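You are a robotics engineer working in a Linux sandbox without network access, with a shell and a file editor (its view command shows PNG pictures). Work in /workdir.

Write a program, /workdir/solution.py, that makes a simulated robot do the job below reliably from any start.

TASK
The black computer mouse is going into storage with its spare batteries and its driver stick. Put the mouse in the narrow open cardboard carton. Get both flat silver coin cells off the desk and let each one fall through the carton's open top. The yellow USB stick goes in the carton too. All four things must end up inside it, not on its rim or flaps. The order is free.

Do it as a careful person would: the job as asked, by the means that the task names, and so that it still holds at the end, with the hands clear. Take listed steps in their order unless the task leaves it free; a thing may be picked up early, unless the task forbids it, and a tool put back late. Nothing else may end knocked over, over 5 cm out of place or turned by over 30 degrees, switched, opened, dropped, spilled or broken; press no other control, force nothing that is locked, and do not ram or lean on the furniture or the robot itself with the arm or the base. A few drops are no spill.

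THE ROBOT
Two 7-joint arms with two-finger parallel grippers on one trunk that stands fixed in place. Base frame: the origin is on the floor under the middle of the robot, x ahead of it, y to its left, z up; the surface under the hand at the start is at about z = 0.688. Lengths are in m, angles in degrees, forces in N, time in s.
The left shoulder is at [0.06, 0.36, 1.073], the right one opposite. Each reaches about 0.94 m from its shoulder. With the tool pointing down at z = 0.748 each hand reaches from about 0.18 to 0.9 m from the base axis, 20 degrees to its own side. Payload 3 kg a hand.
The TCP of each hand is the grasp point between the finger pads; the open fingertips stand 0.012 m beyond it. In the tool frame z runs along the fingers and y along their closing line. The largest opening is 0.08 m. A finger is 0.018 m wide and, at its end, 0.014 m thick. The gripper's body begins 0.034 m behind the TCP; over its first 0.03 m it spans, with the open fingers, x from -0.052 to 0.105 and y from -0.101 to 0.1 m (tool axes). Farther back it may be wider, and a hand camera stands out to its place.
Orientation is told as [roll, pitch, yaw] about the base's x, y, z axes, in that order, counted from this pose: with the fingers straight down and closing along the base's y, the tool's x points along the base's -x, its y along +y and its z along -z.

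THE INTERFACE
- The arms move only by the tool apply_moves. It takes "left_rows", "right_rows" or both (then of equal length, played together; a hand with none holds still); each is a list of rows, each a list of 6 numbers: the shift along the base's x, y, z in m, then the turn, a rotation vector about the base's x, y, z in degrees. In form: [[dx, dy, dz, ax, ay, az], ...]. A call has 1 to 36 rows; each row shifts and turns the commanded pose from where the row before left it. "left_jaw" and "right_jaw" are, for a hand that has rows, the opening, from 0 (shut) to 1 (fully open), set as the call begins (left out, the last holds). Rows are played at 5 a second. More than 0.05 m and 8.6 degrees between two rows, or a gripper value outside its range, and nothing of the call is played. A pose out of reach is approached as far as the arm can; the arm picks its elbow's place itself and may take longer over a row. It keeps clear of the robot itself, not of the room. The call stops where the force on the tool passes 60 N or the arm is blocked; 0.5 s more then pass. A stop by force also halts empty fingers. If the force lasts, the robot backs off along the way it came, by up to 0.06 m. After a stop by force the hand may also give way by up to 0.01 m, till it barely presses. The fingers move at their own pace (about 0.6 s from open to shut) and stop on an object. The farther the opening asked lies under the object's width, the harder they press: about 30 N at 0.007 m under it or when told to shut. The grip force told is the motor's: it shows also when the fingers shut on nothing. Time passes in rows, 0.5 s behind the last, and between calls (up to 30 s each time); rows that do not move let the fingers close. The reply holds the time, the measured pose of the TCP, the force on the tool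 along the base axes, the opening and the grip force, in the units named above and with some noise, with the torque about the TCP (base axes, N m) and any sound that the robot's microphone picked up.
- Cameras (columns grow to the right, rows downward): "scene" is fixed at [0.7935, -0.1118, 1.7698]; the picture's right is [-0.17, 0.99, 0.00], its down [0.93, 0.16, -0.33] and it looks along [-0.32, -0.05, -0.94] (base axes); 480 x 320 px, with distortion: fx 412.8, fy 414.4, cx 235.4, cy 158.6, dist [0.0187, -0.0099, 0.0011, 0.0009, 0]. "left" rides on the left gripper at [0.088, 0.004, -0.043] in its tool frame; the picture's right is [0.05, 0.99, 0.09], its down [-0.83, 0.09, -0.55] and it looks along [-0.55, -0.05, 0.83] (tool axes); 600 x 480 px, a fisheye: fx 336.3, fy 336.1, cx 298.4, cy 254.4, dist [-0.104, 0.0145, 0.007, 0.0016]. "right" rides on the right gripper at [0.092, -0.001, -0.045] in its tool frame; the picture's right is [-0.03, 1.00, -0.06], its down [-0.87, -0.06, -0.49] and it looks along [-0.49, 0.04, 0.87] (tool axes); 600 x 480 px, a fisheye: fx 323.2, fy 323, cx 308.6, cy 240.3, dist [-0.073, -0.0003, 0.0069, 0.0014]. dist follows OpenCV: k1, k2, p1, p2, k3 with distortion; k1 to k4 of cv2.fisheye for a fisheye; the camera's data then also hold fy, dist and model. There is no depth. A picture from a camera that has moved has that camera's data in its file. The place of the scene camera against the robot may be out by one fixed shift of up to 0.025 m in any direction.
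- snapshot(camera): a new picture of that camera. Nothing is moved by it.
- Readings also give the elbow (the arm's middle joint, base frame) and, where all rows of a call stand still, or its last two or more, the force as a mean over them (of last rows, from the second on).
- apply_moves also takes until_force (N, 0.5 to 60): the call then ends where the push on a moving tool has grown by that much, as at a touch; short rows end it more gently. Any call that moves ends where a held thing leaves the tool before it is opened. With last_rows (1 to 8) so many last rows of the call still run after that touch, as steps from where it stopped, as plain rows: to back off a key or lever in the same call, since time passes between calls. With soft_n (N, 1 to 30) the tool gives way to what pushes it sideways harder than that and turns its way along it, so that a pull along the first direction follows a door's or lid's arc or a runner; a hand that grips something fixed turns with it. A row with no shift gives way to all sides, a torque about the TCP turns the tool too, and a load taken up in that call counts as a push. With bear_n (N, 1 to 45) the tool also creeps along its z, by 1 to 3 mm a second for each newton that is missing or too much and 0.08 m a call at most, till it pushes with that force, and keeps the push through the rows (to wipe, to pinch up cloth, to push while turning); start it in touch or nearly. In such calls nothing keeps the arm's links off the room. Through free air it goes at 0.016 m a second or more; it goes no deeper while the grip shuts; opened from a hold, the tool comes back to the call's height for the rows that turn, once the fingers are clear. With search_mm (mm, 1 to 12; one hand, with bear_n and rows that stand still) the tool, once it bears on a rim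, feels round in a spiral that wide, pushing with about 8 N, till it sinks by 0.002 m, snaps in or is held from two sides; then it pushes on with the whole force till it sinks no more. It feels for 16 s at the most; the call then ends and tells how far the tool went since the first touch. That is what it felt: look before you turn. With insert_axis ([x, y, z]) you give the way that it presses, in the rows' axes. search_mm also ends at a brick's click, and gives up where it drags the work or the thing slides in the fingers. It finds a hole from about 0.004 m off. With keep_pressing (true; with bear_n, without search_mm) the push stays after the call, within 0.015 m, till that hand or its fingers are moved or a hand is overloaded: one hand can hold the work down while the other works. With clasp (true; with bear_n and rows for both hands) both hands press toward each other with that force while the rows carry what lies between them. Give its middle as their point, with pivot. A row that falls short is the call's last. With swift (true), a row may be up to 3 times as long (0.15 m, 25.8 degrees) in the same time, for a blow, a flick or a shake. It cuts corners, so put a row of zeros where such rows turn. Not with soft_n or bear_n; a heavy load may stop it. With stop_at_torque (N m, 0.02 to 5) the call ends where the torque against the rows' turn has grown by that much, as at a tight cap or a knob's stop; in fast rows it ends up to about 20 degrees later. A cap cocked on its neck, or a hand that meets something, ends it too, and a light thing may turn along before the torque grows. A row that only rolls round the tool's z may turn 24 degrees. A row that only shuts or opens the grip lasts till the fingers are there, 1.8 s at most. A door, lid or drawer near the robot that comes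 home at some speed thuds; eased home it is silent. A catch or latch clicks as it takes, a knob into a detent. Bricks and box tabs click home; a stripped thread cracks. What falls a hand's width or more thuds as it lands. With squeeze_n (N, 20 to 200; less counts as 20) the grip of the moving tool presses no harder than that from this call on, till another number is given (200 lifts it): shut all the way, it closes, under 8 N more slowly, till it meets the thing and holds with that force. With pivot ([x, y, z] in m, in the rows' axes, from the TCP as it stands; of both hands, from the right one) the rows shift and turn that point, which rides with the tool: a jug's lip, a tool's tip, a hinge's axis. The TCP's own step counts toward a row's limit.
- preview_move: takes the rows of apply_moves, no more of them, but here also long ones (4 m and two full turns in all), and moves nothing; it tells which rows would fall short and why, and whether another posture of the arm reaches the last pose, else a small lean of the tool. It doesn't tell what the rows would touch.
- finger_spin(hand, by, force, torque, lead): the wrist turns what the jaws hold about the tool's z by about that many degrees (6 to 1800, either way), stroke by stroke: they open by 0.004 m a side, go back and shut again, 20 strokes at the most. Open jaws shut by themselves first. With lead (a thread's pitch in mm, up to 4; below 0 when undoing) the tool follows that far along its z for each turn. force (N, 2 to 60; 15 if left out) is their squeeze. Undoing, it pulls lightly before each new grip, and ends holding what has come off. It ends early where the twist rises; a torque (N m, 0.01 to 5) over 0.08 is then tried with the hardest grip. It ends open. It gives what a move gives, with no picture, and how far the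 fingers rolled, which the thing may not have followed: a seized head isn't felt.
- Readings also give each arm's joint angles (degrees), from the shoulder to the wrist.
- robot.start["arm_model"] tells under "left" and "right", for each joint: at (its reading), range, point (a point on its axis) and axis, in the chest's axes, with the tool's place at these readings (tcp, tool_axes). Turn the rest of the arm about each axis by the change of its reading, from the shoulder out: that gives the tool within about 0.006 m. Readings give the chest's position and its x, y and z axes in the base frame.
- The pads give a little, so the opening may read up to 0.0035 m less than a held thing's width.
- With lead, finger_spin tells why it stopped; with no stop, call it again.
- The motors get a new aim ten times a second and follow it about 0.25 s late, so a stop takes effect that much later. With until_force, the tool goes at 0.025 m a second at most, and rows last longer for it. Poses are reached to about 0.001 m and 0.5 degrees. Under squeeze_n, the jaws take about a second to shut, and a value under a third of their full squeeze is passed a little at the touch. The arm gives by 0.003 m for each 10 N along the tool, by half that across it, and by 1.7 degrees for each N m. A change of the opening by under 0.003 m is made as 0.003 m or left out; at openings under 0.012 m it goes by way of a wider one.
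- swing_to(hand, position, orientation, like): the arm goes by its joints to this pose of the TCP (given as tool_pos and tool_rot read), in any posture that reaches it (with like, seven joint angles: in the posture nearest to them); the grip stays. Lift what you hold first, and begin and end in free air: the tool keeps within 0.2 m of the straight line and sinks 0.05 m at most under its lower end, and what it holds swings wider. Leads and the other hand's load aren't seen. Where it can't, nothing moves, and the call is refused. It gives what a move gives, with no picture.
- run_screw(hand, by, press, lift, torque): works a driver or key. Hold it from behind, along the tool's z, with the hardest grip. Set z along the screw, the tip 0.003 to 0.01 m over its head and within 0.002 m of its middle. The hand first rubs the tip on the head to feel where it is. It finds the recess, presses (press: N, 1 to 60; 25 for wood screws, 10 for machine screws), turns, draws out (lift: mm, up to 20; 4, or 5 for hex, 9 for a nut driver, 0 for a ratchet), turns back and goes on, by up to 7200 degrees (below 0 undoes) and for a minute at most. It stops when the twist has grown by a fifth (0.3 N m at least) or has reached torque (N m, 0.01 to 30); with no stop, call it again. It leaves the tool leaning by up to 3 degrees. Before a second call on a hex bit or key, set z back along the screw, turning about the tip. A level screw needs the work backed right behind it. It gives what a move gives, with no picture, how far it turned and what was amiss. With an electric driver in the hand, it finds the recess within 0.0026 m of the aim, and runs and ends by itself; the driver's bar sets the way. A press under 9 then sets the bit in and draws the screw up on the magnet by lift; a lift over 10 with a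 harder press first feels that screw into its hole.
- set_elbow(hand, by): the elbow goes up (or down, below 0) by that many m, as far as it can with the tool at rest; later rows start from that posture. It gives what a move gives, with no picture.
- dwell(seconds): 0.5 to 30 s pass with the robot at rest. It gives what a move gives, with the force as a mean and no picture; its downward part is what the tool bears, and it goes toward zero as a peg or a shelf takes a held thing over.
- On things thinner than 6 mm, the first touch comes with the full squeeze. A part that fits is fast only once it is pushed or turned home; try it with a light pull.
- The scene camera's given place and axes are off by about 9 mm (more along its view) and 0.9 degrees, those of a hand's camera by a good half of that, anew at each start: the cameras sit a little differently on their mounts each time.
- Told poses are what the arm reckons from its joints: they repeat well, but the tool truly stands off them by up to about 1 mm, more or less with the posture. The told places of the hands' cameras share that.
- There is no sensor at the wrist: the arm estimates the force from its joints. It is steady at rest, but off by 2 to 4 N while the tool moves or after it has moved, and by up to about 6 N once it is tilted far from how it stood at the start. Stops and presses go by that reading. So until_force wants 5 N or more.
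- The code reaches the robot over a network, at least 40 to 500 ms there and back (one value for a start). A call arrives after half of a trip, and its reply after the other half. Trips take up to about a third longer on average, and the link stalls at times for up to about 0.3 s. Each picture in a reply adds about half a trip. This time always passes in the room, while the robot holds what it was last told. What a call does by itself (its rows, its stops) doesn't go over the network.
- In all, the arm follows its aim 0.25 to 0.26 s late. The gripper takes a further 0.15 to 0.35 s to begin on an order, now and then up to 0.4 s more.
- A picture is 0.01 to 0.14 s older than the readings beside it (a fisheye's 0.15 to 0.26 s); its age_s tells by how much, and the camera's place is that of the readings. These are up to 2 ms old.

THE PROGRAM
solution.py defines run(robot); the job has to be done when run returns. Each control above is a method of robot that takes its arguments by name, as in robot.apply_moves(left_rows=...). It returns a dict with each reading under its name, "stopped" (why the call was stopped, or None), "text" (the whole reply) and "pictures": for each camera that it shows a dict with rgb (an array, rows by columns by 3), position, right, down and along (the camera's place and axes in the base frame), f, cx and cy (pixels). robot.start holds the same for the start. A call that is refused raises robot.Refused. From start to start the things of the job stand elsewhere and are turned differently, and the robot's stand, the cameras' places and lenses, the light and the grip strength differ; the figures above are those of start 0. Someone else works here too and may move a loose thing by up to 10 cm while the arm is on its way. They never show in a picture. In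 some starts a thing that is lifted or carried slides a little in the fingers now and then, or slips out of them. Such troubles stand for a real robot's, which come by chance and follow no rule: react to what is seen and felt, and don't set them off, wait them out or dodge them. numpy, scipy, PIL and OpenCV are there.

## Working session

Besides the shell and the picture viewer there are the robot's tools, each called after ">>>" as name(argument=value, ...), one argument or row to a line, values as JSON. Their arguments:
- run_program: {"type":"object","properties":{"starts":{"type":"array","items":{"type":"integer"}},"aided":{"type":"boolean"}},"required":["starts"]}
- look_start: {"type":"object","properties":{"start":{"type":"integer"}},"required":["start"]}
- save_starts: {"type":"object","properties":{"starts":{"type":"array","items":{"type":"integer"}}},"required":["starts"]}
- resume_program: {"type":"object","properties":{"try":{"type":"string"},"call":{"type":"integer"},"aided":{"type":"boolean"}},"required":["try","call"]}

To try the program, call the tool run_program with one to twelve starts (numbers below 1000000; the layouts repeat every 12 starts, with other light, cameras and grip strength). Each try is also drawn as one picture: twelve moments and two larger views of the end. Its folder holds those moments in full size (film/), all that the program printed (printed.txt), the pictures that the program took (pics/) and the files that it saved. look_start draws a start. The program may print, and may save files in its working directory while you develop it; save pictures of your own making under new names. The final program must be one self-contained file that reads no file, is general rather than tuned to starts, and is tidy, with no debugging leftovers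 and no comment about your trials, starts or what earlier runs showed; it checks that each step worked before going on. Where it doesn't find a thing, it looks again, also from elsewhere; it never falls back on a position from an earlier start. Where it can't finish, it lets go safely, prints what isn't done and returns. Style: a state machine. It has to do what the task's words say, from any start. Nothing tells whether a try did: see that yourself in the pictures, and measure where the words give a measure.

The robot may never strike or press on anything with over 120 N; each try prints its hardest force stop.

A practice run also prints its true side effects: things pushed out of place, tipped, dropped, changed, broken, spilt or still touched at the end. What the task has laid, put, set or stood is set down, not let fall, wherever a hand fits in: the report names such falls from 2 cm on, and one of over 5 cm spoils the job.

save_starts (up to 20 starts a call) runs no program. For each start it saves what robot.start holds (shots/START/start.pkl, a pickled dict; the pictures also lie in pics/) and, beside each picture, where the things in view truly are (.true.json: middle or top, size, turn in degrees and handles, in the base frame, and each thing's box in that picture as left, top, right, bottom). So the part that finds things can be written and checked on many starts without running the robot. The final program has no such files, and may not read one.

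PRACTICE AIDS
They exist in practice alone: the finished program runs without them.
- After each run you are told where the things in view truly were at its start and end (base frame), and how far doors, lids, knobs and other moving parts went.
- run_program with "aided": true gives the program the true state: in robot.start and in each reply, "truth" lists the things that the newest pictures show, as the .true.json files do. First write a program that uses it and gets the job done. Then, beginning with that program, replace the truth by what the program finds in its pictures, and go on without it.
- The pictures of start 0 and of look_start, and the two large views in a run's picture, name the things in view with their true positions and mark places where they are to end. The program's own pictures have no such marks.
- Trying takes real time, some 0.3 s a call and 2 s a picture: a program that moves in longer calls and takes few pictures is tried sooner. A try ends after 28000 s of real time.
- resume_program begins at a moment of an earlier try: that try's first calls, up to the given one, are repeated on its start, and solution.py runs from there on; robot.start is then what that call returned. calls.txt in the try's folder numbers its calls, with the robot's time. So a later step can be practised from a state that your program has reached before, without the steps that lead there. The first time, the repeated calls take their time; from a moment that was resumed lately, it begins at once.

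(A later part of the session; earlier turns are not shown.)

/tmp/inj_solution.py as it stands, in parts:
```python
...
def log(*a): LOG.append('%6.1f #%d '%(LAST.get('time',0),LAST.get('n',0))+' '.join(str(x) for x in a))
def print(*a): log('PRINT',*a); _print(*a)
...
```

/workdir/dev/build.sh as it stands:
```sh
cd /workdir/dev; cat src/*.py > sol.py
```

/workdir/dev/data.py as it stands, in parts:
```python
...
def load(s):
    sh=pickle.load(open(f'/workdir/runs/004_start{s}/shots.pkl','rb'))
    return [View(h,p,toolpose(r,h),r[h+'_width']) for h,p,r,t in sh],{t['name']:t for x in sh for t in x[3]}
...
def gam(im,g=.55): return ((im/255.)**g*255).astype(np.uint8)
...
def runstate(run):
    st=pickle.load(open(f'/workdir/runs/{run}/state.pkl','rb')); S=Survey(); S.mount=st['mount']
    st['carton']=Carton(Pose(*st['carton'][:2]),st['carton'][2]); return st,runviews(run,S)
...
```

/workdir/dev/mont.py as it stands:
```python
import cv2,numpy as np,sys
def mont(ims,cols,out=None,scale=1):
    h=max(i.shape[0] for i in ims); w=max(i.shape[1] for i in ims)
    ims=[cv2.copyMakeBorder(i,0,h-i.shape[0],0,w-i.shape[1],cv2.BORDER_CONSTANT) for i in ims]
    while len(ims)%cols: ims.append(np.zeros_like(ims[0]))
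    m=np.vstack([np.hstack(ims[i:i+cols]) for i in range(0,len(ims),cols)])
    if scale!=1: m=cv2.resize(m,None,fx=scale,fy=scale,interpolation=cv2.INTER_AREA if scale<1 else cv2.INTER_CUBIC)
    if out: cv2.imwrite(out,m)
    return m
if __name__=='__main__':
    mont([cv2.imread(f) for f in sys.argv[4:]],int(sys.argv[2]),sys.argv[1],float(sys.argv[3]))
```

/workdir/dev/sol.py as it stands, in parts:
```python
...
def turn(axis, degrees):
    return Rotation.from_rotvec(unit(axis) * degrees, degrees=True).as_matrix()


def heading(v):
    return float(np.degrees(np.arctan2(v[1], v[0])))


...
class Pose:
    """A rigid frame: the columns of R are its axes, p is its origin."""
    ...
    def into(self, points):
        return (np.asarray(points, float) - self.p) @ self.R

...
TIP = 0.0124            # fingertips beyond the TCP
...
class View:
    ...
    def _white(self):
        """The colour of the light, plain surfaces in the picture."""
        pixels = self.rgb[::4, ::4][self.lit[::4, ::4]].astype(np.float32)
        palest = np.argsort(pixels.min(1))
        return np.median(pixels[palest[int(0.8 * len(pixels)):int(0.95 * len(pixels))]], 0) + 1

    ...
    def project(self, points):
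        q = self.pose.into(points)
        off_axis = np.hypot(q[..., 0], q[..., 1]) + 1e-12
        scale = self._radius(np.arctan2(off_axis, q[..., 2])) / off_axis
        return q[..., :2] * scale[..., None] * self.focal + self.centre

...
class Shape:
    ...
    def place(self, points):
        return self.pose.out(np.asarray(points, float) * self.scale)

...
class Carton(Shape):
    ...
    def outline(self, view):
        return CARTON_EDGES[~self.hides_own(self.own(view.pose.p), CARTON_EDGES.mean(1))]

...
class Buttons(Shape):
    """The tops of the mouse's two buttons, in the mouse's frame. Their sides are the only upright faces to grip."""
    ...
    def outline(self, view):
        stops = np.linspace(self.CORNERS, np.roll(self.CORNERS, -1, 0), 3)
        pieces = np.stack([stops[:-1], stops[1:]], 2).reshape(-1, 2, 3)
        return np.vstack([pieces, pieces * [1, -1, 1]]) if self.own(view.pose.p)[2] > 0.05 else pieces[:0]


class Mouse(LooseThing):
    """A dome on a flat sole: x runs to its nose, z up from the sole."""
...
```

```bash
cd /workdir && cat dev/src/30_room.py; cat dev/log.py; cat dev/inj.sh; ls runs
```

```text
# ---------------------------------------------------------------- obstacles

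def raised_points(views, centre, half, desk):
    """Plane-sweep stereo: the tops of low things, where at least three views agree on an edge."""
    cell, coarse, window = 0.002, 8, (7, 7)
    greys = [np.dstack([np.sqrt(cv2.GaussianBlur(v.rgb.mean(2, dtype=np.float32), (0, 0), 0.8) + 10), v.valid])
             for v in views]
    heights, layers = np.arange(-0.012, 0.075, 0.004), []
    for height in heights:
        grid = plane_grid(centre, half, cell * coarse, desk + height)
        total = squares = count = 0
        for view, grey in zip(views, greys):
            uv = cv2.resize(view.project(grid).astype(np.float32), None, fx=coarse, fy=coarse)
            value, seen = cv2.split(cv2.remap(grey, uv, None, cv2.INTER_LINEAR))
            seen = (cv2.blur(seen, window) > 0.99).astype(np.float32)
            value -= cv2.blur(value, window)
            value *= seen / np.sqrt(cv2.blur(value ** 2, window) + 0.2 ** 2)
            total, squares, count = total + value, squares + value ** 2, count + seen
        layers.append((cv2.blur(total ** 2 - squares, window) / np.maximum(count * (count - 1), 7))[::3, ::3])
    best = np.argmax(layers, 0)
    sure = (np.max(layers, 0) > 0.6) & (heights[best] > 0.014) & (best < len(heights) - 1)
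    rows, cols = np.nonzero(ndimage.binary_opening(sure, np.ones((2, 2))))
    corner = grid[0, 0, :2] - (coarse - 1) / 2 * cell
    return np.c_[corner + 3 * cell * np.c_[rows, cols], desk + heights[best[rows, cols]]]


def dark_hull(views, centre, desk):
    """Space carving: the skin of the tall black things round a place, which no view can see through."""
    cell = 0.006
    space = np.array([plane_grid(centre, 0.22, cell, z) for z in desk + np.arange(0.075, 0.31, cell)])
    dark, sightings = np.ones(space.shape[:3], bool), 0
    for view in views:
        uv = view.project(space)
        seen = bilinear(view.valid, uv) > 0.99
        shade = cv2.medianBlur((view.rgb / view.white).max(2), 3)
        dark &= ~seen | (bilinear(shade, uv) < 0.3)
        sightings = sightings + seen
    solid = ndimage.binary_opening(dark & (sightings >= 4), np.ones((3, 3, 3)))
    return space[solid & ~ndimage.binary_erosion(solid)]


def near_edge(views, desk):
    """A frame on the near edge of the dark mat, close to that of the desk; its x leads away from the robot."""
    grid = plane_grid((0.5, -0.1), 0.3, 0.002, desk)
    darkening, rated = -np.gradient(blend(views, grid, lambda rgb: rgb.min(2))[..., 0], axis=0), []
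    for way in range(-27, 28):
        sums, stops = np.histogram(grid @ level(way), 500, (0, 1), weights=darkening)
        sums = ndimage.gaussian_filter1d(sums, 2)
        rated.append((sums.max(), way, stops[sums.argmax()]))
    _, way, distance = max(rated)
    return Pose(distance * level(way), turn(Z, way))


def match_template(views, measure, inside, outside, centre, height):
    """The level pose near a centre at which a measure is highest at the inside probes against the outside ones."""
    places, yaws = plane_grid(centre, 0.4, 0.016, height)[8:-8].reshape(-1, 3), range(-27, 28, 3)
    points = places[:, None, None, None] + np.array([np.array([inside, outside]) @ turn(Z, yaw).T for yaw in yaws])
    score = 0
    for view in views:
        values = bilinear(np.dstack([measure(view.rgb / np.float32(255)), view.valid]), view.project(points))
        score = score - (np.diff(values[..., 0], axis=2)[:, :, 0] * values[..., 1].min(2)).sum(2)
    place, yaw = np.unravel_index(score.argmax(), score.shape)
    return Pose(places[place], turn(Z, yaws[yaw]))


def monitor_points(views, desk, scale):
    """Points all over the monitor, which is found as an upright rectangle that is brighter than its surroundings."""
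    half = np.array([0, 0.266, 0.152]) * scale
    border = np.array([(0, y, z) for y, z in itertools.product(range(-2, 3), repeat=2) if 2 in (abs(y), abs(z))]) / 2
    middle = match_template(views, lambda rgb: cv2.blur(rgb.min(2), (5, 5)) ** 2, border * (half - 0.018),
                            border * (half + 0.018), (0.9, -0.4), desk + 0.238 * scale)
    return middle.out(lattice(-half - [0, 0.02, 0.02], half + 0.02, 0.015))


def woodiness(rgb):
    """From 0 to 1: whether the hue is warmer than that of the wall, which fills much of the picture."""
    warmth = cv2.blur((rgb[..., 0] - rgb[..., 2]) / (rgb.sum(2) + 0.1), (3, 3))
    return cv2.blur(np.clip((warmth - np.percentile(warmth, 25)) / 0.1 - 0.2, 0, 1), (5, 5))


def shelf_points(views, desk, scale):
    """Points all round the wooden wall shelves, which are found by the near corner of the lower one."""
    front, end = np.linspace(0.02, 0.3, 8)[:, None] * Y, np.linspace(0.02, 0.17, 4)[:, None] * X
    inside = np.vstack([front - 0.014 * Z, end + 0.008 * Y, end + 0.07 * Y])
    outside = np.vstack([front - 0.036 * Z, end - 0.008 * Y - 0.025 * Z, end - 0.07 * Y])
    corner = match_template(views, woodiness, inside * scale, outside * scale, (0.85, 0.4), desk + 0.42 * scale)
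    log("   shelf", corner.p, round(heading(corner.R[:, 0])))
    block = lattice((-0.022, -0.006, -0.03), (0.24, 0.4, 0.4), 0.02)
    return corner.out(block[(block == block.min(0)).any(1)])


def between(poses, spacing):
    """The poses along the straight pieces of a path, from its end back to its start."""
    yield poses[-1]
    for a, b in zip(poses[::-1], poses[-2::-1]):
        step = a.step_to(b)
        count = 1 + int((np.linalg.norm(step[:3]) + 0.002 * np.linalg.norm(step[3:])) / spacing)
        yield from (a.stepped(step * (k + 1) / count) for k in range(count))


def box_distances(pose, boxes, points, reach=0.02):
    """Each point's distance from the nearest of the boxes that ride on a pose, up to the reach."""
    local = pose.into(points)
    near = ((local > boxes[:, 0].min(0) - reach) & (local < boxes[:, 1].max(0) + reach)).all(1)
    outside = np.maximum(np.maximum(boxes[:, 0] - local[near, None], local[near, None] - boxes[:, 1]), 0)
    distances = np.full(len(points), reach)
    distances[near] = np.minimum(np.sqrt((outside ** 2).sum(2).min(1)), reach)
    return distances


class Room:
    """What the robot keeps clear of: the desk, exactly known shapes and roughly seen points.

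    Its costs grow as the clearance shrinks, and are infinite at a collision."""

    def __init__(self, desk, exact, rough):
        self.desk, self.exact, self.rough = desk, exact, rough
        self.tree = cKDTree(np.vstack([exact, rough]))

    def hand_cost(self, poses, boxes):
        corners = np.vstack([box_corners(*box) for box in boxes[FINGER_BOXES:]])
        exact, rough, lowest = 0.02, np.full(len(self.rough), 0.02), 0.02
        for pose in poses:
            lowest = min(lowest, pose.out(corners)[:, 2].min() - self.desk)
            exact = min(exact, box_distances(pose, boxes, self.exact).min(initial=1))
            if min(lowest, exact) < 0.002:
                return np.inf
            rough = np.minimum(rough, box_distances(pose, boxes, self.rough))
        if (rough == 0).sum() > 60:
            return np.inf
        return (80 * (1 - exact / 0.02) ** 3 + 40 * (1 - lowest / 0.02) ** 3
                + 10 * np.sqrt(((1 - rough / 0.02) ** 3).sum()))

    def arm_costs(self, arm, postures):
        centres, radii = arm.links(postures)
        clear = np.minimum(self.tree.query(centres, distance_upper_bound=0.12)[0], centres[..., 2] - self.desk - 0.02)
        clear = (clear - radii).min(1)
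        return np.where(clear < -0.01, np.inf, 100 * np.maximum(1 - clear / 0.045, 0) ** 2)


# ---------------------------------------------------------------- planning

Route = namedtuple("Route", "cost poses opening posture", defaults=(None, None, None))
SWIVELS = (0, -25, 25, -45, 45, -60, 60)


def best_route(arm, options, room, boxes):
    """The cheapest of the routes that the arm can follow without a collision, with its first posture.

    boxes gives the hand's shape for an opening."""
    options = sorted(options, key=lambda option: option.cost)
    best = Route(np.inf)
    for first in range(0, len(options), 40):
        batch = [option for option in options[first:first + 40] if option.cost < best.cost]
        if not batch:
            break
        ends = [option.poses[k] for option in batch for _ in SWIVELS for k in (0, -1)]
        postures, slack = arm.solve(ends, np.tile(np.repeat(SWIVELS, 2), len(batch)))
        for option, q, spare in zip(batch, postures.reshape(len(batch), -1, 2, 7),
                                    slack.reshape(len(batch), -1, 2).min(2)):
            usable = (spare > 3) & (np.abs(q[:, 0, 3:] - q[:, 1, 3:]).max(1) < 80)
            if not usable.any() or option.cost >= best.cost:
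                continue
            way = np.linspace(q[:, 0], q[:, 1], 7)
            costs = (np.where(usable, option.cost, np.inf) + 0.3 * np.abs(SWIVELS) + 2 * np.maximum(15 - spare, 0)
                     + room.arm_costs(arm, way.reshape(-1, 7)).reshape(7, -1).max(0))
            if costs.min() < best.cost:
                total = costs.min() + room.hand_cost(between(option.poses, 0.015), boxes(option.opening))
                if total < best.cost:
                    best = option._replace(cost=total, posture=q[costs.argmin(), 0])
    return best


def downward(yaw, pitch=0.0, roll=0.0):
    """Tool axes with the fingers down. The camera stands opposite the yaw; a pitch above zero raises it."""
    return turn(Z, yaw) @ turn(X, roll) @ turn(Y, pitch) @ TOOL_DOWN


def viewing_options(hand, eye, target):
    """Poses in which the camera faces the target from the eye's place or from nearer the shoulder.

    The hand had best stay over the target or the near edge of the desk: beyond are the monitor and the shelves."""
    for yaw, pitch, back in itertools.product(range(-180, 180, 30), (-25, -10, 5, 20), (0, 0.05, 0.1, 0.16)):
        R, place = downward(yaw, pitch), eye + back * unit(hand.arm.shoulder + 0.2 * Z - eye)
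        pose = Pose(place - R @ hand.lens.p, R)
        askew = np.degrees(np.arccos(unit(target - place) @ R @ hand.lens.R @ unit([0, -0.15, 1])))
        astray = max(min(gap(pose.p, target) - 0.04, pose.p[0] - 0.55), 0)
        if askew < 28:
            yield Route(askew + 0.15 * abs(yaw) + 1000 * back + 800 * astray, [pose])


def pinch_options(thing, cruise):
    """Routes down to a flat thing; leaning fingers meet it with their lowest corner."""
    narrow = thing.WIDTH * thing.scale + 0.014
    if isinstance(thing, Cell):
        grips = [(yaw, 0, narrow) for yaw in np.arange(-180, 180, 7.5)]
    else:
        along = heading(thing.pose.R[:, 0])
        grips = [(along + yaw, roll, narrow) for yaw in (0, 180) for roll in (0, 5, -5)]
        grips += [(along + yaw, 0, MAX_OPENING) for yaw in (90, -90)]
    for (yaw, roll, opening), pitch in itertools.product(grips, (0, 8, -8, 15, -15, 22, -21, -25, -28, -31, 30, -34, 38)):
        R = downward(yaw, pitch, roll)
        corner = np.array([-np.clip(pitch / 20, -1, 1) * (PAD_HALF - 0.002), 0, TIP])
        drop = np.abs(R[2]) @ [PAD_HALF, opening / 2 + 0.008, TIP]
        goal = Pose(thing.pose.p - R @ corner, R).at_height(thing.pose.p[2] + drop)
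        near, middle = goal @ Pose(-0.03 * Z), goal @ Pose(-0.09 * Z)
        cost = abs(pitch) + 4 * abs(roll) + 0.03 * abs(wrap(yaw)) + 1000 * (opening - narrow)
        yield Route(cost, [middle.at_height(cruise), middle, near, goal], opening)


def waist_options(mouse, cruise):
    """Routes down to a grip across the mouse: at the rear of its buttons or, if it is overturned, by its sole's rim."""
    over = turn(X, 180 * mouse.overturned)
    grip = [Buttons.REAR * mouse.scale + 0.002, 0, 0.002 if mouse.overturned else 0.012 * mouse.scale + TIP]
    up, inward = mouse.pose.R @ over @ Z, unit([-0.2, -np.sign(mouse.pose.p[1]), 0])
    for yaw, pitch, roll, aside in itertools.product((0, 180), (0, 8, -8, 16), (0, 3, -3), (0, 0.06)):
        goal = mouse.pose @ Pose(grip, over @ downward(yaw, pitch, roll))
        near, middle = goal.shifted(0.035 * up), goal.shifted(0.09 * up + aside * inward)
        cost = abs(pitch) + 5 * abs(roll) + 50 * aside + yaw
        yield Route(cost, [middle.at_height(cruise), middle, near, goal], MAX_OPENING)


def held_over(giver):
    """The half turn about its length of a mouse that is held from below, else no turn."""
    return turn(X, 180 * (giver.load.pose.R[2, 2] > 0))


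def nose_grip(giver):
    """The second hand's grip in the held mouse's frame: from the nose, just short of the first hand's fingers."""
    mouse = giver.load
    pads = mouse.pose.into(box_corners(*giver.boxes()[0]))
    return Pose([pads[:, 0].max() + 0.0035 + TIP, 0, 0.019 * mouse.scale], held_over(giver) @ downward(180, -90))


def way_in(goal, run_up, cruise, opening=None):
    """The route that comes down from the cruising height and ends with a run along the fingers."""
    before = goal @ Pose(-run_up * Z)
    return Route(0, [before.at_height(max(cruise, before.p[2])), before, goal], opening)


def lowest_clear_pose(pose, up, boxes, points, margin):
    """The pose to which the hand can come down along a line without nearing the points."""
    local, way = pose.into(points)[:, None], np.where(np.abs(up @ pose.R) < 1e-6, 1e-6, up @ pose.R)
    a, b = (local - boxes[:, 0] + margin) / way, (local - boxes[:, 1] - margin) / way
    first, last = np.minimum(a, b).max(2), np.maximum(a, b).min(2)
    return pose.shifted(up * last[first < last].max(initial=0))


def release_options(carton, hand):
    """Routes that lower the hand's load into the carton as deep as the hand fits.

    A long load that leans goes in slantwise, along a line through the middle of the mouth."""
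    opening = min(hand.width + 0.009, MAX_OPENING)
    load, boxes = hand.load.points, hand.boxes(opening)
    rim = np.linspace(CARTON_EDGES[:, 0], CARTON_EDGES[:, 1], 3).reshape(-1, 3)
    rim = carton.place(np.unique(rim[rim[:, 2] > Carton.RIM - 0.001], axis=0))
    mouth = np.array([Carton.FLAP[0], Carton.TUCK[1], Carton.FLAP[2]]) * carton.scale - 0.001
    for yaw, forward, along in itertools.product(range(0, 360, 15), (-8, 0, 8, 16, 28), range(-40, 41, 8)):
        R = turn(Y, along) @ turn(X, forward) @ downward(yaw)
        spread = load @ R.T
        heights = spread[:, 2]
        slant = np.array([np.tan(np.radians(0.55 * along)) * (np.ptp(heights) > 0.07), 0, 1])
        shadow = spread - spread[:, 2:] * slant
        play = (mouth - np.ptp(shadow, axis=0) / 2)[:2].min()
        if play < 0.002:
            continue
        in_mouth = Pose(mouth[2] * Z - (shadow.min(0) + shadow.max(0)) / 2, R)
        on_floor = carton.pose @ in_mouth.shifted((0.015 - heights.min() - mouth[2]) * slant)
        up = carton.pose.R @ slant
        goal = lowest_clear_pose(on_floor, up, boxes, rim, 0.007)
        above = goal.shifted(up * max(carton.top + 0.02 - heights.min() - goal.p[2], 0.03))
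        fall, behind_lid = goal.p[2] + heights.mean() - carton.pose.p[2], max(R[1, 0], 0)
        cost = 1000 * fall + 200 * max(1 - play / 0.016, 0) ** 2 + np.hypot(forward, along) + 30 * behind_lid
        yield Route(cost, [above, goal], opening)


def nudge_options(mouse, hand, slides, cruise):
    """Routes on which the fingers come down beside the mouse and push it by one of the shifts, which come with costs."""
    opening = 0.02
    boxes, tips = hand.boxes(opening), mouse.pose.p[2] + (-0.018 if mouse.overturned else 0.005)
    for (shift, cost), yaw, pitch in itertools.product(slides, range(0, 360, 45), (0, 20, -20, 35, -32)):
        R = downward(heading(shift) + yaw, pitch)
        within = Pose(mouse.pose.p, R).at_height(tips + np.abs(R[2]) @ [PAD_HALF, 0, TIP])
        start = lowest_clear_pose(within, -unit(shift), boxes[:FINGER_BOXES], mouse.points, 0.008)
        touch = start.shifted(0.012 * unit(shift))
        if min(box_distances(pose, boxes[FINGER_BOXES:], mouse.points).min() for pose in (start, touch)) > 0.003:
            one_finger = yaw % 180 > 0
            yield Route(cost + 100 * np.linalg.norm(shift) + abs(pitch) + 30 * one_finger,
                        [start.at_height(cruise), start.shifted(0.03 * Z), start, start.shifted(shift)], opening)


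def set_down_options(hand, places, cruise):
    """Routes that lay the hand's load flat on one of the places, each of which comes with a cost."""
    opening, load = min(hand.width + 0.02, MAX_OPENING), hand.load.points
    pitch = min(range(-30, 46, 3), key=lambda pitch: np.ptp(load @ downward(0, pitch)[2]))
    under = -(load @ downward(0, pitch)[2]).min()
    for (place, cost), yaw in itertools.product(places, range(-180, 180, 45)):
        R = downward(yaw, pitch)
        goal = Pose(place - R @ load.mean(0), R).at_height(place[2] + under)
        askew = abs(heading(R @ hand.load.pose.R[:, 0]))
        yield Route(cost + 0.2 * askew, [goal.at_height(cruise + under), goal], opening)




# ======== dev logging
import pickle, time, traceback
np.set_printoptions(precision=4,suppress=True,linewidth=250)
LOG=[]; SHOTS=[]; LAST={}; TRUE={}
NAMES={'mouse':'M','open game pad carton':'K','old coin cell':'O','coin cell':'C','usb stick':'U'}
_print=print
def log(*a): LOG.append('%6.1f #%d '%(LAST.get('time',0),LAST.get('n',0))+' '.join(str(x) for x in a))
def print(*a): log('PRINT',*a); _print(*a)
def rp(p): return '%s%s'%(np.round(p.p,3).tolist(),np.round(Rotation.from_matrix(p.R@TOOL_DOWN).as_euler('xyz',degrees=True)).astype(int).tolist())
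class Spy:
    def __init__(s,r): s._r=r; s.start=r.start; s.Refused=r.Refused; LAST.update({k:v for k,v in r.start.items() if k not in('pictures','truth','arm_model')}); LAST['n']=0; s._truth(r.start); [SHOTS.append((h,r.start['pictures'][h],dict(LAST),r.start.get('truth'))) for h in HANDS]
    def _truth(s,r):
        for t in r.get('truth') or []:
            if t['name'] in NAMES:
                c=np.array(t['centre']); rel=[c]+[Pose(LAST[h+'_tool_pos'],Rotation.from_euler('xyz',LAST[h+'_tool_rot'],degrees=True).as_matrix()@TOOL_DOWN).into(c) for h in HANDS]
                o=TRUE.get(t['name']); TRUE[t['name']]=rel
                near=[i for i in (1,2) if np.linalg.norm(rel[i])<.07]
                if o is None or min(np.abs(o[i]-rel[i]).max() for i in [0]+near)>.0016: log('   TRUE',NAMES[t['name']],t['centre'],t['yaw'],t['tilt'],*[(HANDS[i-1],np.round(o[i]*1e3) if o else '',np.round(rel[i]*1e3)) for i in near])
    def __getattr__(s,n):
        def f(**k):
            LAST['n']+=1
            try: r=getattr(s._r,n)(**k)
            except s.Refused as e:
                LAST['n']-=1; log('  REFUSED',n,str(e)[:50],np.round(k.get('like',0)),LAST.get(k.get('hand','left')+'_joint angles')); raise
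            if n=='snapshot':
                SHOTS.append((k['camera'],r['pictures'][k['camera']],dict(LAST),r.get('truth'))); log('  snap',len(SHOTS)-1,k['camera']); s._truth(r)
            else:
                LAST.update({a:v for a,v in r.items() if a not in('pictures','truth')})
                h=k.get('hand') or ('left' if 'left_rows' in k else 'right')
                heard=[l for l in r['text'].split('\n') if 'heard' in l]
                if n!='dwell' or heard or r['stopped']:
                    log(' ',n[:5],h[0],r[h+'_tool_pos'],np.round(r[h+'_tool_rot']).astype(int).tolist(),'w',r[h+'_width'],'F',r[h+'_wrist_force'],(r['stopped'] or '')[:90],heard or '')
                s._truth(r)
            return r
        return f
def _wrap(cls,name,show):
    g=getattr(cls,name)
    def f(*a,**k):
        if name.startswith('do_'): log('==',name)
        t=time.process_time(); r=g(*a,**k)
        if show: log('   >',name,show(r,*a),'%.1fs'%(time.process_time()-t))
        return r
    setattr(cls,name,f)
for n in dir(Job):
    if n.startswith('do_'): _wrap(Job,n,None)
for cls in [c for c in list(globals().values()) if isinstance(c,type) and c.__name__ in('Job','Scene','Workplace')]:
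    if hasattr(cls,'find'): _wrap(cls,'find',lambda r,s,kind,*a:(kind.__self__.NAME+kind.__name__[4:],[(np.round(t.pose.p[:2],4).tolist(),round(heading(t.pose.R[:,0])),round(float(sc),2)) for t,sc in sorted(r,key=lambda x:-x[1])[:4]]))
    if hasattr(cls,'plan'): _wrap(cls,'plan',lambda r,*a:(round(r.cost),rp(r.poses[-1]),r.opening and round(r.opening,3),np.round(r.posture).astype(int).tolist()))
def run(robot):
    job=None
    try:
        job=Job(Spy(robot)); job.run()
    finally:
        sc=getattr(job,'place',job)
        if sc is not None and sc.carton is not None: log('desk',sc.desk,'carton',sc.carton.place([0,0.0047,0.0965]),heading(sc.carton.pose.R[:,0]),sc.carton.scale,'cpu',time.process_time())
        open('log.txt','w').write('\n'.join(LOG)+'\n'); pickle.dump(SHOTS,open('shots.pkl','wb'))
        if sc is not None and sc.carton is not None: pickle.dump(dict(mount=sc.survey.mount,desk=sc.desk,carton=(sc.carton.pose.p,sc.carton.pose.R,sc.carton.scale),clutter=sc.clutter,tall=sc.tall_clutter),open('state.pkl','wb'))
cd /workdir; sh dev/dev.sh; sed "s/PLAN_HERE/$1/" dev/inject.py >> solution.py
002_start0
003_start0
004_start0
004_start1
004_start10
004_start11
004_start2
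004_start3
004_start4
004_start5
004_start6
004_start7
004_start8
004_start9
017_start1
017_start10
017_start11
017_start2
017_start5
017_start7
018_start14
018_start3
018_start4
018_start6
018_start8
018_start9
019_start24
019_start25
019_start26
019_start27
019_start28
019_start29
019_start30
019_start31
019_start32
019_start33
019_start34
019_start35
020_start27
020_start28
020_start29
020_start7
021_start36
021_start37
021_start38
021_start39
021_start40
021_start41
021_start42
021_start43
021_start44
021_start45
021_start46
021_start47
022_start27
022_start28
022_start7
023_start7
024_start27
024_start28
024_start7
025_start51
025_start52
025_start53
025_start58
026_start48
026_start52
026_start53
026_start58
027_start48
027_start51
027_start52
027_start55
```

```bash
cd /workdir && for r in runs/01[89]_* runs/02*; do echo "$r: $(grep -h refit $r/log.txt | sed 's/.*refit \[[^]]*\]//' | tr -s ' ' | tr '\n' '|')"; done
```

```text
runs/018_start14:  44 [23. -0. 26.] 0.74 1| 44 [49. 1. 24.] 0.84 1| 89 [50. 1. 24.] 0.84 1|
runs/018_start3:  44 [22. -1. 26.] 0.73 1| 44 [49. 0. 24.] 0.83 1| 89 [50. 0. 23.] 0.95 1|
runs/018_start4:  45 [24. -0. 26.] 0.81 1| 43 [47. 0. 25.] 0.81 1| 88 [48. -0. 25.] 0.92 1|
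runs/018_start6:  45 [23. -0. 26.] 0.76 1| 43 [45. 1. 24.] 0.81 1| 88 [45. 1. 25.] 0.87 1|
runs/018_start8:  45 [23. -0. 26.] 0.8 1| 43 [47. 1. 26.] 0.83 1| 88 [47. 1. 25.] 0.85 1|
runs/018_start9:  49 [21. -1. 25.] 0.78 1| 47 [45. -1. 23.] 0.84 1| 93 [49. -2. 21.] 0.89 1| 91 [50. -2. 22.] 0.9 1|
runs/019_start24:  52 [21. -0. 28.] 0.82 1| 51 [47. 0. 20.] 0.86 1| 88 [45. 0. 21.] 0.9 1|
runs/019_start25:  45 [23. 0. 24.] 0.79 1| 45 [48. 1. 20.] 0.79 1| 89 [46. 0. 23.] 0.9 1|
runs/019_start26:  43 [21. -1. 27.] 0.76 1| 44 [49. -1. 20.] 0.81 1| 89 [50. -0. 21.] 0.87 1|
runs/019_start27:  46 [22. 0. 25.] 0.74 1| 45 [47. -0. 24.] 0.72 1| 88 [45. 0. 25.] 0.94 1|
runs/019_start28:  45 [24. 1. 26.] 0.84 1| 44 [48. 1. 23.] 0.83 1|
runs/019_start29:  53 [22. 0. 28.] 0.81 1| 51 [47. 1. 21.] 0.88 1| 88 [47. 1. 21.] 0.91 1|
runs/019_start30:  45 [24. -1. 26.] 0.74 1| 44 [47. 1. 25.] 0.81 1| 88 [47. 0. 25.] 0.91 1|
runs/019_start31:  44 [25. -1. 26.] 0.79 1| 43 [49. 1. 23.] 0.86 1| 89 [48. 1. 24.] 0.96 1|
runs/019_start32:  46 [23. 0. 25.] 0.75 1| 46 [46. 1. 24.] 0.79 1| 89 [45. 2. 23.] 0.92 1|
runs/019_start33:  46 [22. 1. 24.] 0.8 1| 43 [45. 1. 24.] 0.77 1| 87 [42. 2. 25.] 0.94 1|
runs/019_start34:  44 [20. -1. 24.] 0.87 1| 44 [46. 0. 20.] 0.83 1| 89 [46. 1. 20.] 0.88 1|
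runs/019_start35:  45 [25. -1. 26.] 0.8 1| 44 [49. 1. 24.] 0.88 1| 96 [49. 1. 23.] 0.9 1|
runs/020_start27:  45 [24. -0. 28.] 0.66 12| 131 [31. 0. 4.] 0.59 12|
runs/020_start28:  45 [24. 1. 26.] 0.72 1| 132 [23. -0. 1.] 0.58 12| 135 [36. -1. 2.] 0.59 12| 132 [56. 0. 21.] 0.73 1| 83 [59. -1. 28.] 0.81 1| 81 [59. -0. 32.] 0.78 1|
runs/020_start29:  49 [20. 0. 28.] 0.71 1| 141 [26. 1. 5.] 0.66 12| 135 [25. 0. 1.] 0.66 1| 134 [51. 0. 20.] 0.79 1| 85 [61. -0. 27.] 0.85 1| 93 [62. -0. 28.] 0.81 1|
runs/020_start7: 
runs/021_start36: 
runs/021_start37: 
runs/021_start38: 
runs/021_start39: 
runs/021_start40: 
runs/021_start41: 
runs/021_start42: 
runs/021_start43: 
runs/021_start44: 
runs/021_start45: 
runs/021_start46: 
runs/021_start47: 
runs/022_start27:  45 [23. 0. 28.] 0.66 12|
runs/022_start28:  44 [24. 1. 27.] 0.69 1|
runs/022_start7: 
runs/023_start7: 
runs/024_start27:  45 [23. -0. 28.] 0.63 12|
runs/024_start28:  45 [24. 0. 26.] 0.71 1| 41 [22. 2. 30.] 0.66 4| 134 [22. -0. -0.] 0.54 12| 135 [48. 0. 23.] 0.66 3| 90 [51. 0. 26.] 0.71 1|
runs/024_start7:  48 [23. 0. 26.] 0.6 12| 45 [21. 1. 31.] 0.66 5| 44 [23. 1. 28.] 0.65 12| 46 [46. 0. 19.] 0.66 8| 90 [45. 1. 22.] 0.78 1|
runs/025_start51: 
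runs/025_start52: 
runs/025_start53: 
runs/025_start58: 
runs/026_start48:  41 [18. -1. 22.] 0.62 12| 45 [45. 0. 19.] 0.7 1| 90 [46. 1. 18.] 0.87 1|
runs/026_start52: 
runs/026_start53: 
runs/026_start58:  47 [25. 2. 19.] 0.63 12| 47 [51. 1. 21.] 0.65 12| 95 [53. 1. 19.] 0.81 1|
runs/027_start48:  44 [21. 0. 23.] 0.74 1| 45 [47. 1. 20.] 0.72 1| 89 [47. 1. 21.] 0.89 1|
runs/027_start51:  37 [20. -0. 34.] 0.57 12| 43 [42. -1. 32.] 0.34 12| 73 [44. -1. 38.] 0.32 12| 45 [24. 1. 27.] 0.6 12| 44 [48. 0. 23.] 0.7 1| 88 [48. 0. 23.] 0.85 1|
runs/027_start52:  47 [26. -1. 25.] 0.73 1| 45 [52. 0. 23.] 0.65 12| 87 [52. -0. 24.] 0.85 1|
runs/027_start55:  43 [22. -0. 26.] 0.64 12| 44 [47. 1. 22.] 0.69 1| 89 [47. 1. 23.] 0.85 1|grep: runs/023_start7/log.txt: No such file or directory
```

```bash
cd /workdir && cat dev/lg.sh; grep -n "#29[0-9] \|#3[0-3][0-9] " runs/027_start51/log.txt | cut -c1-190
```

```text
# lg.sh run from to : log lines of calls from..to
awk -v a=$2 -v b=$3 '{n=substr($2,2)+0; if(n>=a&&n<=b)print}' /workdir/runs/$1/log.txt | grep -v "snap\|== do_ch" | sed -e "s/array//g" -e 's/  */ /g' -e 's/stopped in row/SR/' -e 's/np.float64//' | cut -c1-${4:-150}
316: 534.2 #291   snap 77 right
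317: 535.8 #293   snap 78 left
318: 535.8 #293    carton support [0.42]
319: 539.7 #294   apply r [0.5257, 0.0977, 0.933] [0, -1, 56] w 0.0799 F [0.8, 1.6, 0.5]  
320: 541.0 #296   snap 79 left
321: 541.0 #296    carton support [0.4]
322: 542.6 #298   snap 80 right
323: 542.6 #298    track [0.5131 0.0815 0.8172] 56.5 0.65 0.19
324: 545.5 #299   apply r [0.5249, 0.0986, 0.8789] [0, -1, 56] w 0.0799 F [1.2, 0.5, 0.8]  
325: 546.7 #301   snap 81 right
326: 546.7 #301    track [0.5124 0.0822 0.8175] 55.3 0.62 0.19
327: 550.3 #302   apply r [0.5257, 0.0999, 0.8435] [0, -1, 56] w 0.0799 F [1.0, 0.1, -1.6]  
328: 552.7 #303   apply r [0.526, 0.1002, 0.8449] [0, -1, 56] w 0.0581 F [1.4, 0.3, 0.4]  
329: 558.0 #304   apply r [0.525, 0.0974, 1.1832] [0, -1, 56] w 0.0581 F [2.1, 1.2, -1.9]  
330: 558.0 #304 == do_hand_over
331: 558.0 #304    meeting 48 0 0 [0.5    0.2789 0.1995] 90
332: 560.9 #305   swing r [0.4997, 0.1799, 1.1063] [0, -45, 90] w 0.0578 F [0.7, -1.6, -3.4]  
333: 563.0 #306   apply r [0.4997, 0.1802, 1.0475] [0, -45, 90] w 0.0578 F [1.7, -1.5, -1.3]  
334: 565.4 #307   apply r [0.4996, 0.257, 0.9702] [0, -45, 90] w 0.0578 F [-0.8, -0.2, -1.4]  
335: 567.9 #308   swing l [0.4603, 0.3676, 1.1679] [-12, -19, -36] w 0.0274 F [-0.2, 1.4, 2.0]  
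336: 570.3 #309   swing l [0.5004, 0.3353, 1.1067] [0, -45, -90] w 0.0274 F [0.6, 1.7, 0.8]  
337: 572.5 #310   apply l [0.5002, 0.3353, 1.0406] [0, -45, -90] w 0.0799 F [1.4, 1.5, 1.6]  
338: 574.2 #311   apply l [0.4994, 0.3142, 1.0189] [0, -45, -90] w 0.0799 F [2.1, 2.1, 1.9]  
339: 575.5 #313   snap 82 left
340: 577.1 #315   snap 83 right
341: 577.1 #315    refit [0.4988 0.2487 0.9478] 37 [20. -0. 34.] 0.57 12
342: 580.6 #316   apply l [0.5014, 0.3082, 0.9942] [-2, -53, -90] w 0.0799 F [1.5, 2.6, -0.3]  
343: 583.1 #317   apply l [0.5002, 0.2854, 0.9752] [-2, -53, -90] w 0.0799 F [3.4, 3.2, 0.9]  
344: 585.5 #318   apply l [0.5007, 0.2855, 0.975] [-2, -53, -90] w 0.0601 F [4.4, 2.1, 0.5]  
345: 587.8 #319   apply r [0.4995, 0.2568, 0.9704] [0, -45, 90] w 0.0799 F [0.1, -1.8, -0.7]  
346: 587.8 #319    TRUE M [0.499, 0.27, 0.92] -3.0 94 ('left', array([-5.,  0., 50.]), array([34.,  0., 46.])) ('right', array([25.,  0.,  5.]), array([26.,  1., 45.]))
347: 591.0 #320   apply r [0.5, 0.1799, 1.107] [0, -45, 90] w 0.0799 F [-0.5, -1.2, -2.1]  
348: 594.1 #321   apply l [0.5, 0.3357, 1.1072] [0, -45, -90] w 0.0568 F [1.9, 1.5, -2.1]  
349: 595.4 #323   snap 84 left
350: 597.1 #325   snap 85 right
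351: 597.1 #325    refit [0.4988 0.3118 1.0701] 43 [42. -1. 32.] 0.34 12
352: 597.1 #325 == do_release
353: 600.7 #326   swing r [0.4607, -0.1103, 1.1681] [3, -30, 78] w 0.0799 F [0.9, -0.8, -1.4]  
354: 602.8 #327   swing r [0.4201, -0.4006, 1.2285] [0, -15, 67] w 0.0799 F [0.8, 0.3, -1.7]  
355: 602.8 #327    > plan (158, '[0.699, 0.487, 0.967][0, -1, 177]', 0.066, [-11, 19, 0, 84, 0, 79, -194]) 0.3s
356: 604.9 #328   swing l [0.6022, 0.4111, 1.1207] [16, -16, -139] w 0.0564 F [-0.9, 0.7, -0.7]  
357: 606.9 #329   swing l [0.7029, 0.4867, 1.1354] [0, -2, 177] w 0.0564 F [-1.9, 0.5, -0.9]  
358: 608.1 #331   snap 86 left
359: 609.8 #333   snap 87 right
360: 609.8 #333    carton support [0.03 0.29]
361: 609.8 #333    refit [0.7058 0.4877 1.0878] 73 [44. -1. 38.] 0.32 12
362: 618.7 #334   apply l [0.6992, 0.4864, 0.969] [0, -1, 177] w 0.0561 F [-0.4, 1.5, 1.9]  
363: 618.7 #334    TRUE M [0.74, 0.483, 0.928] -97.0 156 ('left', array([33.,  0., 45.]), array([42.,  1., 40.]))
364: 619.6 #335   apply l [0.6991, 0.4862, 0.969] [0, -1, 177] w 0.0561 F [-0.7, 1.5, 1.5]  
365: 620.9 #337   snap 88 right
366: 620.9 #337    carton support [0.31]
367: 623.6 #338   apply l [0.6991, 0.4862, 0.969] [0, -1, 177] w 0.066 F [-1.1, 1.4, 1.7]  ['heard: click, thud']
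368: 623.6 #338    TRUE M [0.807, 0.484, 0.802] -79.0 0
369: 623.6 #338    TRUE O [0.715, 0.504, 0.787] -89.0 2
370: 623.6 #338    TRUE U [0.683, 0.445, 0.797] 179.0 89
371: 625.9 #339   apply l [0.7028, 0.4874, 1.1342] [0, -1, 177] w 0.066 F [-0.9, 0.2, -1.0]  
372: 625.9 #339 == do_verify
```

```bash
cd /workdir && cat > dev/rcases.py <<'EOF'
from data import *
import re
cases=[]
for d in sorted(glob.glob('/workdir/runs/0[12]*_start*')):
    run=os.path.basename(d)
    if run<'018' or not os.path.exists(d+'/shots.pkl') or not os.path.exists(d+'/state.pkl'): continue
    L=open(d+'/log.txt').read().split('\n'); V=None; snaps=[]; state=None; k=0
    for l in L:
        m=re.search(r'== (do_\w+)',l)
        if m: state=m[1]; snaps=[]; k=0
        m=re.search(r'snap (\d+)',l)
        if m: snaps.append(int(m[1]))
        if ' refit ' in l:
            if V is None: st,V=runstate(run)
            if state=='do_hand_over':
                vs=[V[i] for i in snaps[-2:]]; kind=['pre','post'][k]; k+=1; holder=vs[1] if kind=='pre' else vs[0]
            else:
                vs=[V[snaps[-2]]]; kind='rel'; holder=vs[0]
            T=holder.T.get('mouse') or vs[0].T.get('mouse')
            cases.append(dict(run=run,kind=kind,views=vs,tool=holder.tool,T=T,scale=st['carton'].scale,line=l))
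pickle.dump(cases,open('/workdir/dev/cache/rcases.pkl','wb'))
for c in cases:
    if c['kind']=='pre': print(c['run'],c['kind'],np.round(c['tool'].into(c['T']['centre'])*1e3),c['T']['tilt'],round(c['scale'],2),c['line'].split('] ',1)[1])
EOF
sh dev/build.sh; cd dev && python3 rcases.py
```

```text
018_start14 pre [25.  0.  3.] 44 1.16 44 [23. -0. 26.] 0.74 1
018_start3 pre [24.  0.  3.] 44 1.15 44 [22. -1. 26.] 0.73 1
018_start4 pre [25.  1.  6.] 45 1.17 45 [24. -0. 26.] 0.81 1
018_start6 pre [23.  0.  6.] 44 1.17 45 [23. -0. 26.] 0.76 1
018_start8 pre [24.  1.  6.] 44 1.13 45 [23. -0. 26.] 0.8 1
018_start9 pre [21.  1. 10.] 49 1.01 49 [21. -1. 25.] 0.78 1
019_start24 pre [22. -0. 10.] 51 1.01 52 [21. -0. 28.] 0.82 1
019_start25 pre [23. -0.  6.] 44 1.07 45 [23.  0. 24.] 0.79 1
019_start26 pre [22.  1. 12.] 44 1.16 43 [21. -1. 27.] 0.76 1
019_start27 pre [23.  1.  2.] 45 1.15 46 [22.  0. 25.] 0.74 1
019_start28 pre [25. -0.  6.] 45 1.17 45 [24.  1. 26.] 0.84 1
019_start29 pre [22. -0. 12.] 52 1.06 53 [22.  0. 28.] 0.81 1
019_start30 pre [25.  1.  6.] 45 1.17 45 [24. -1. 26.] 0.74 1
019_start31 pre [25.  1.  5.] 44 1.13 44 [25. -1. 26.] 0.79 1
019_start32 pre [22. -0.  5.] 47 1.13 46 [23.  0. 25.] 0.75 1
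019_start33 pre [20. -1.  8.] 44 1.01 46 [22.  1. 24.] 0.8 1
019_start34 pre [23. -1.  5.] 45 1.05 44 [20. -1. 24.] 0.87 1
019_start35 pre [25.  1.  6.] 44 1.14 45 [25. -1. 26.] 0.8 1
020_start27 pre [24.  1.  2.] 47 1.15 45 [24. -0. 28.] 0.66 12
020_start27 pre [23.  1. 20.] 132 1.15 131 [31.  0.  4.] 0.59 12
020_start28 pre [24.  0.  6.] 45 1.17 45 [24.  1. 26.] 0.72 1
020_start28 pre [23. -1. 22.] 132 1.17 132 [23. -0.  1.] 0.58 12
020_start28 pre [30. -0. 20.] 136 1.17 135 [36. -1.  2.] 0.59 12
020_start29 pre [23. -0. 10.] 49 1.06 49 [20.  0. 28.] 0.71 1
020_start29 pre [23. -1. 21.] 131 1.06 141 [26.  1.  5.] 0.66 12
020_start29 pre [20. -0. 24.] 133 1.06 135 [25.  0.  1.] 0.66 1
022_start27 pre [23.  1.  3.] 48 1.14 45 [23.  0. 28.] 0.66 12
022_start28 pre [25. -1.  6.] 44 1.17 44 [24.  1. 27.] 0.69 1
024_start27 pre [22.  1.  3.] 47 1.14 45 [23. -0. 28.] 0.63 12
024_start28 pre [25.  0.  6.] 45 1.17 45 [24.  0. 26.] 0.71 1
024_start28 pre [24. -1.  5.] 44 1.17 41 [22.  2. 30.] 0.66 4
024_start28 pre [22. -1. 22.] 133 1.17 134 [22. -0. -0.] 0.54 12
024_start7 pre [22.  0.  9.] 46 1.12 48 [23.  0. 26.] 0.6 12
024_start7 pre [22.  0.  9.] 47 1.12 45 [21.  1. 31.] 0.66 5
024_start7 pre [24.  0.  8.] 45 1.12 44 [23.  1. 28.] 0.65 12
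026_start48 pre [20.  1.  2.] 42 1.01 41 [18. -1. 22.] 0.62 12
026_start58 pre [25. -1.  1.] 49 1.04 47 [25.  2. 19.] 0.63 12
027_start48 pre [22. -1.  6.] 44 1.01 44 [21.  0. 23.] 0.74 1
027_start51 pre [25.  1.  6.] 44 1.15 37 [20. -0. 34.] 0.57 12
027_start51 pre [24.  0.  7.] 45 1.15 45 [24.  1. 27.] 0.6 12
027_start52 pre [26.  1.  5.] 47 1.17 47 [26. -1. 25.] 0.73 1
027_start55 pre [23.  0.  6.] 43 1.13 43 [22. -0. 26.] 0.64 12
```

```bash
cd /workdir/dev && cat > t24.py <<'EOF'
from data import *
C=[c for c in pickle.load(open('cache/rcases.pkl','rb')) if c['kind']=='pre']
def prior_truth(c):
    s=c['scale']; tool=c['tool']; over=c['T']['tilt']>90
    yaw=heading(tool.R[:,2]); flip=turn(X,180*over)
    R=turn(Z,yaw)@turn(Y,-45)@flip
    g=np.array([Buttons.REAR*s+.002,0,.001 if over else .012*s+TIP+.001])
    prior=Mouse(Pose(tool.p-R@g,R),s)
    t=c['T']['tilt']; Rt=turn(Z,yaw)@turn(Y,-(180-t if over else t))@flip
    return prior,Mouse(Pose(np.array(c['T']['centre'])-Rt@[0,0,.0185*s],Rt),s)
if __name__=='__main__':
    ims=[]
    for c in [C[0],C[-4],C[-3],C[-1],C[-6],C[-7]]:
        p,t=prior_truth(c)
        for v in c['views']:
            v.white=v._white()
            im=gam(v.rgb[:,:,::-1].copy(),.5); im=np.ascontiguousarray(im)
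            for sh,col in ((t,(0,255,0)),(Buttons(t.pose,t.scale),(0,255,255))):
                o=sh.outline(v)
                if len(o):
                    for q in v.project(sh.place(o.mean(1))): cv2.circle(im,tuple(np.round(q).astype(int)),1,col,-1)
            ims.append(cv2.resize(im[60:480,90:510],(360,360),interpolation=cv2.INTER_AREA))
    cv2.imwrite('/tmp/a.png',np.vstack([np.hstack(ims[i:i+4]) for i in range(0,12,4)]))
EOF
python3 t24.py
```

```text
(no output)
```

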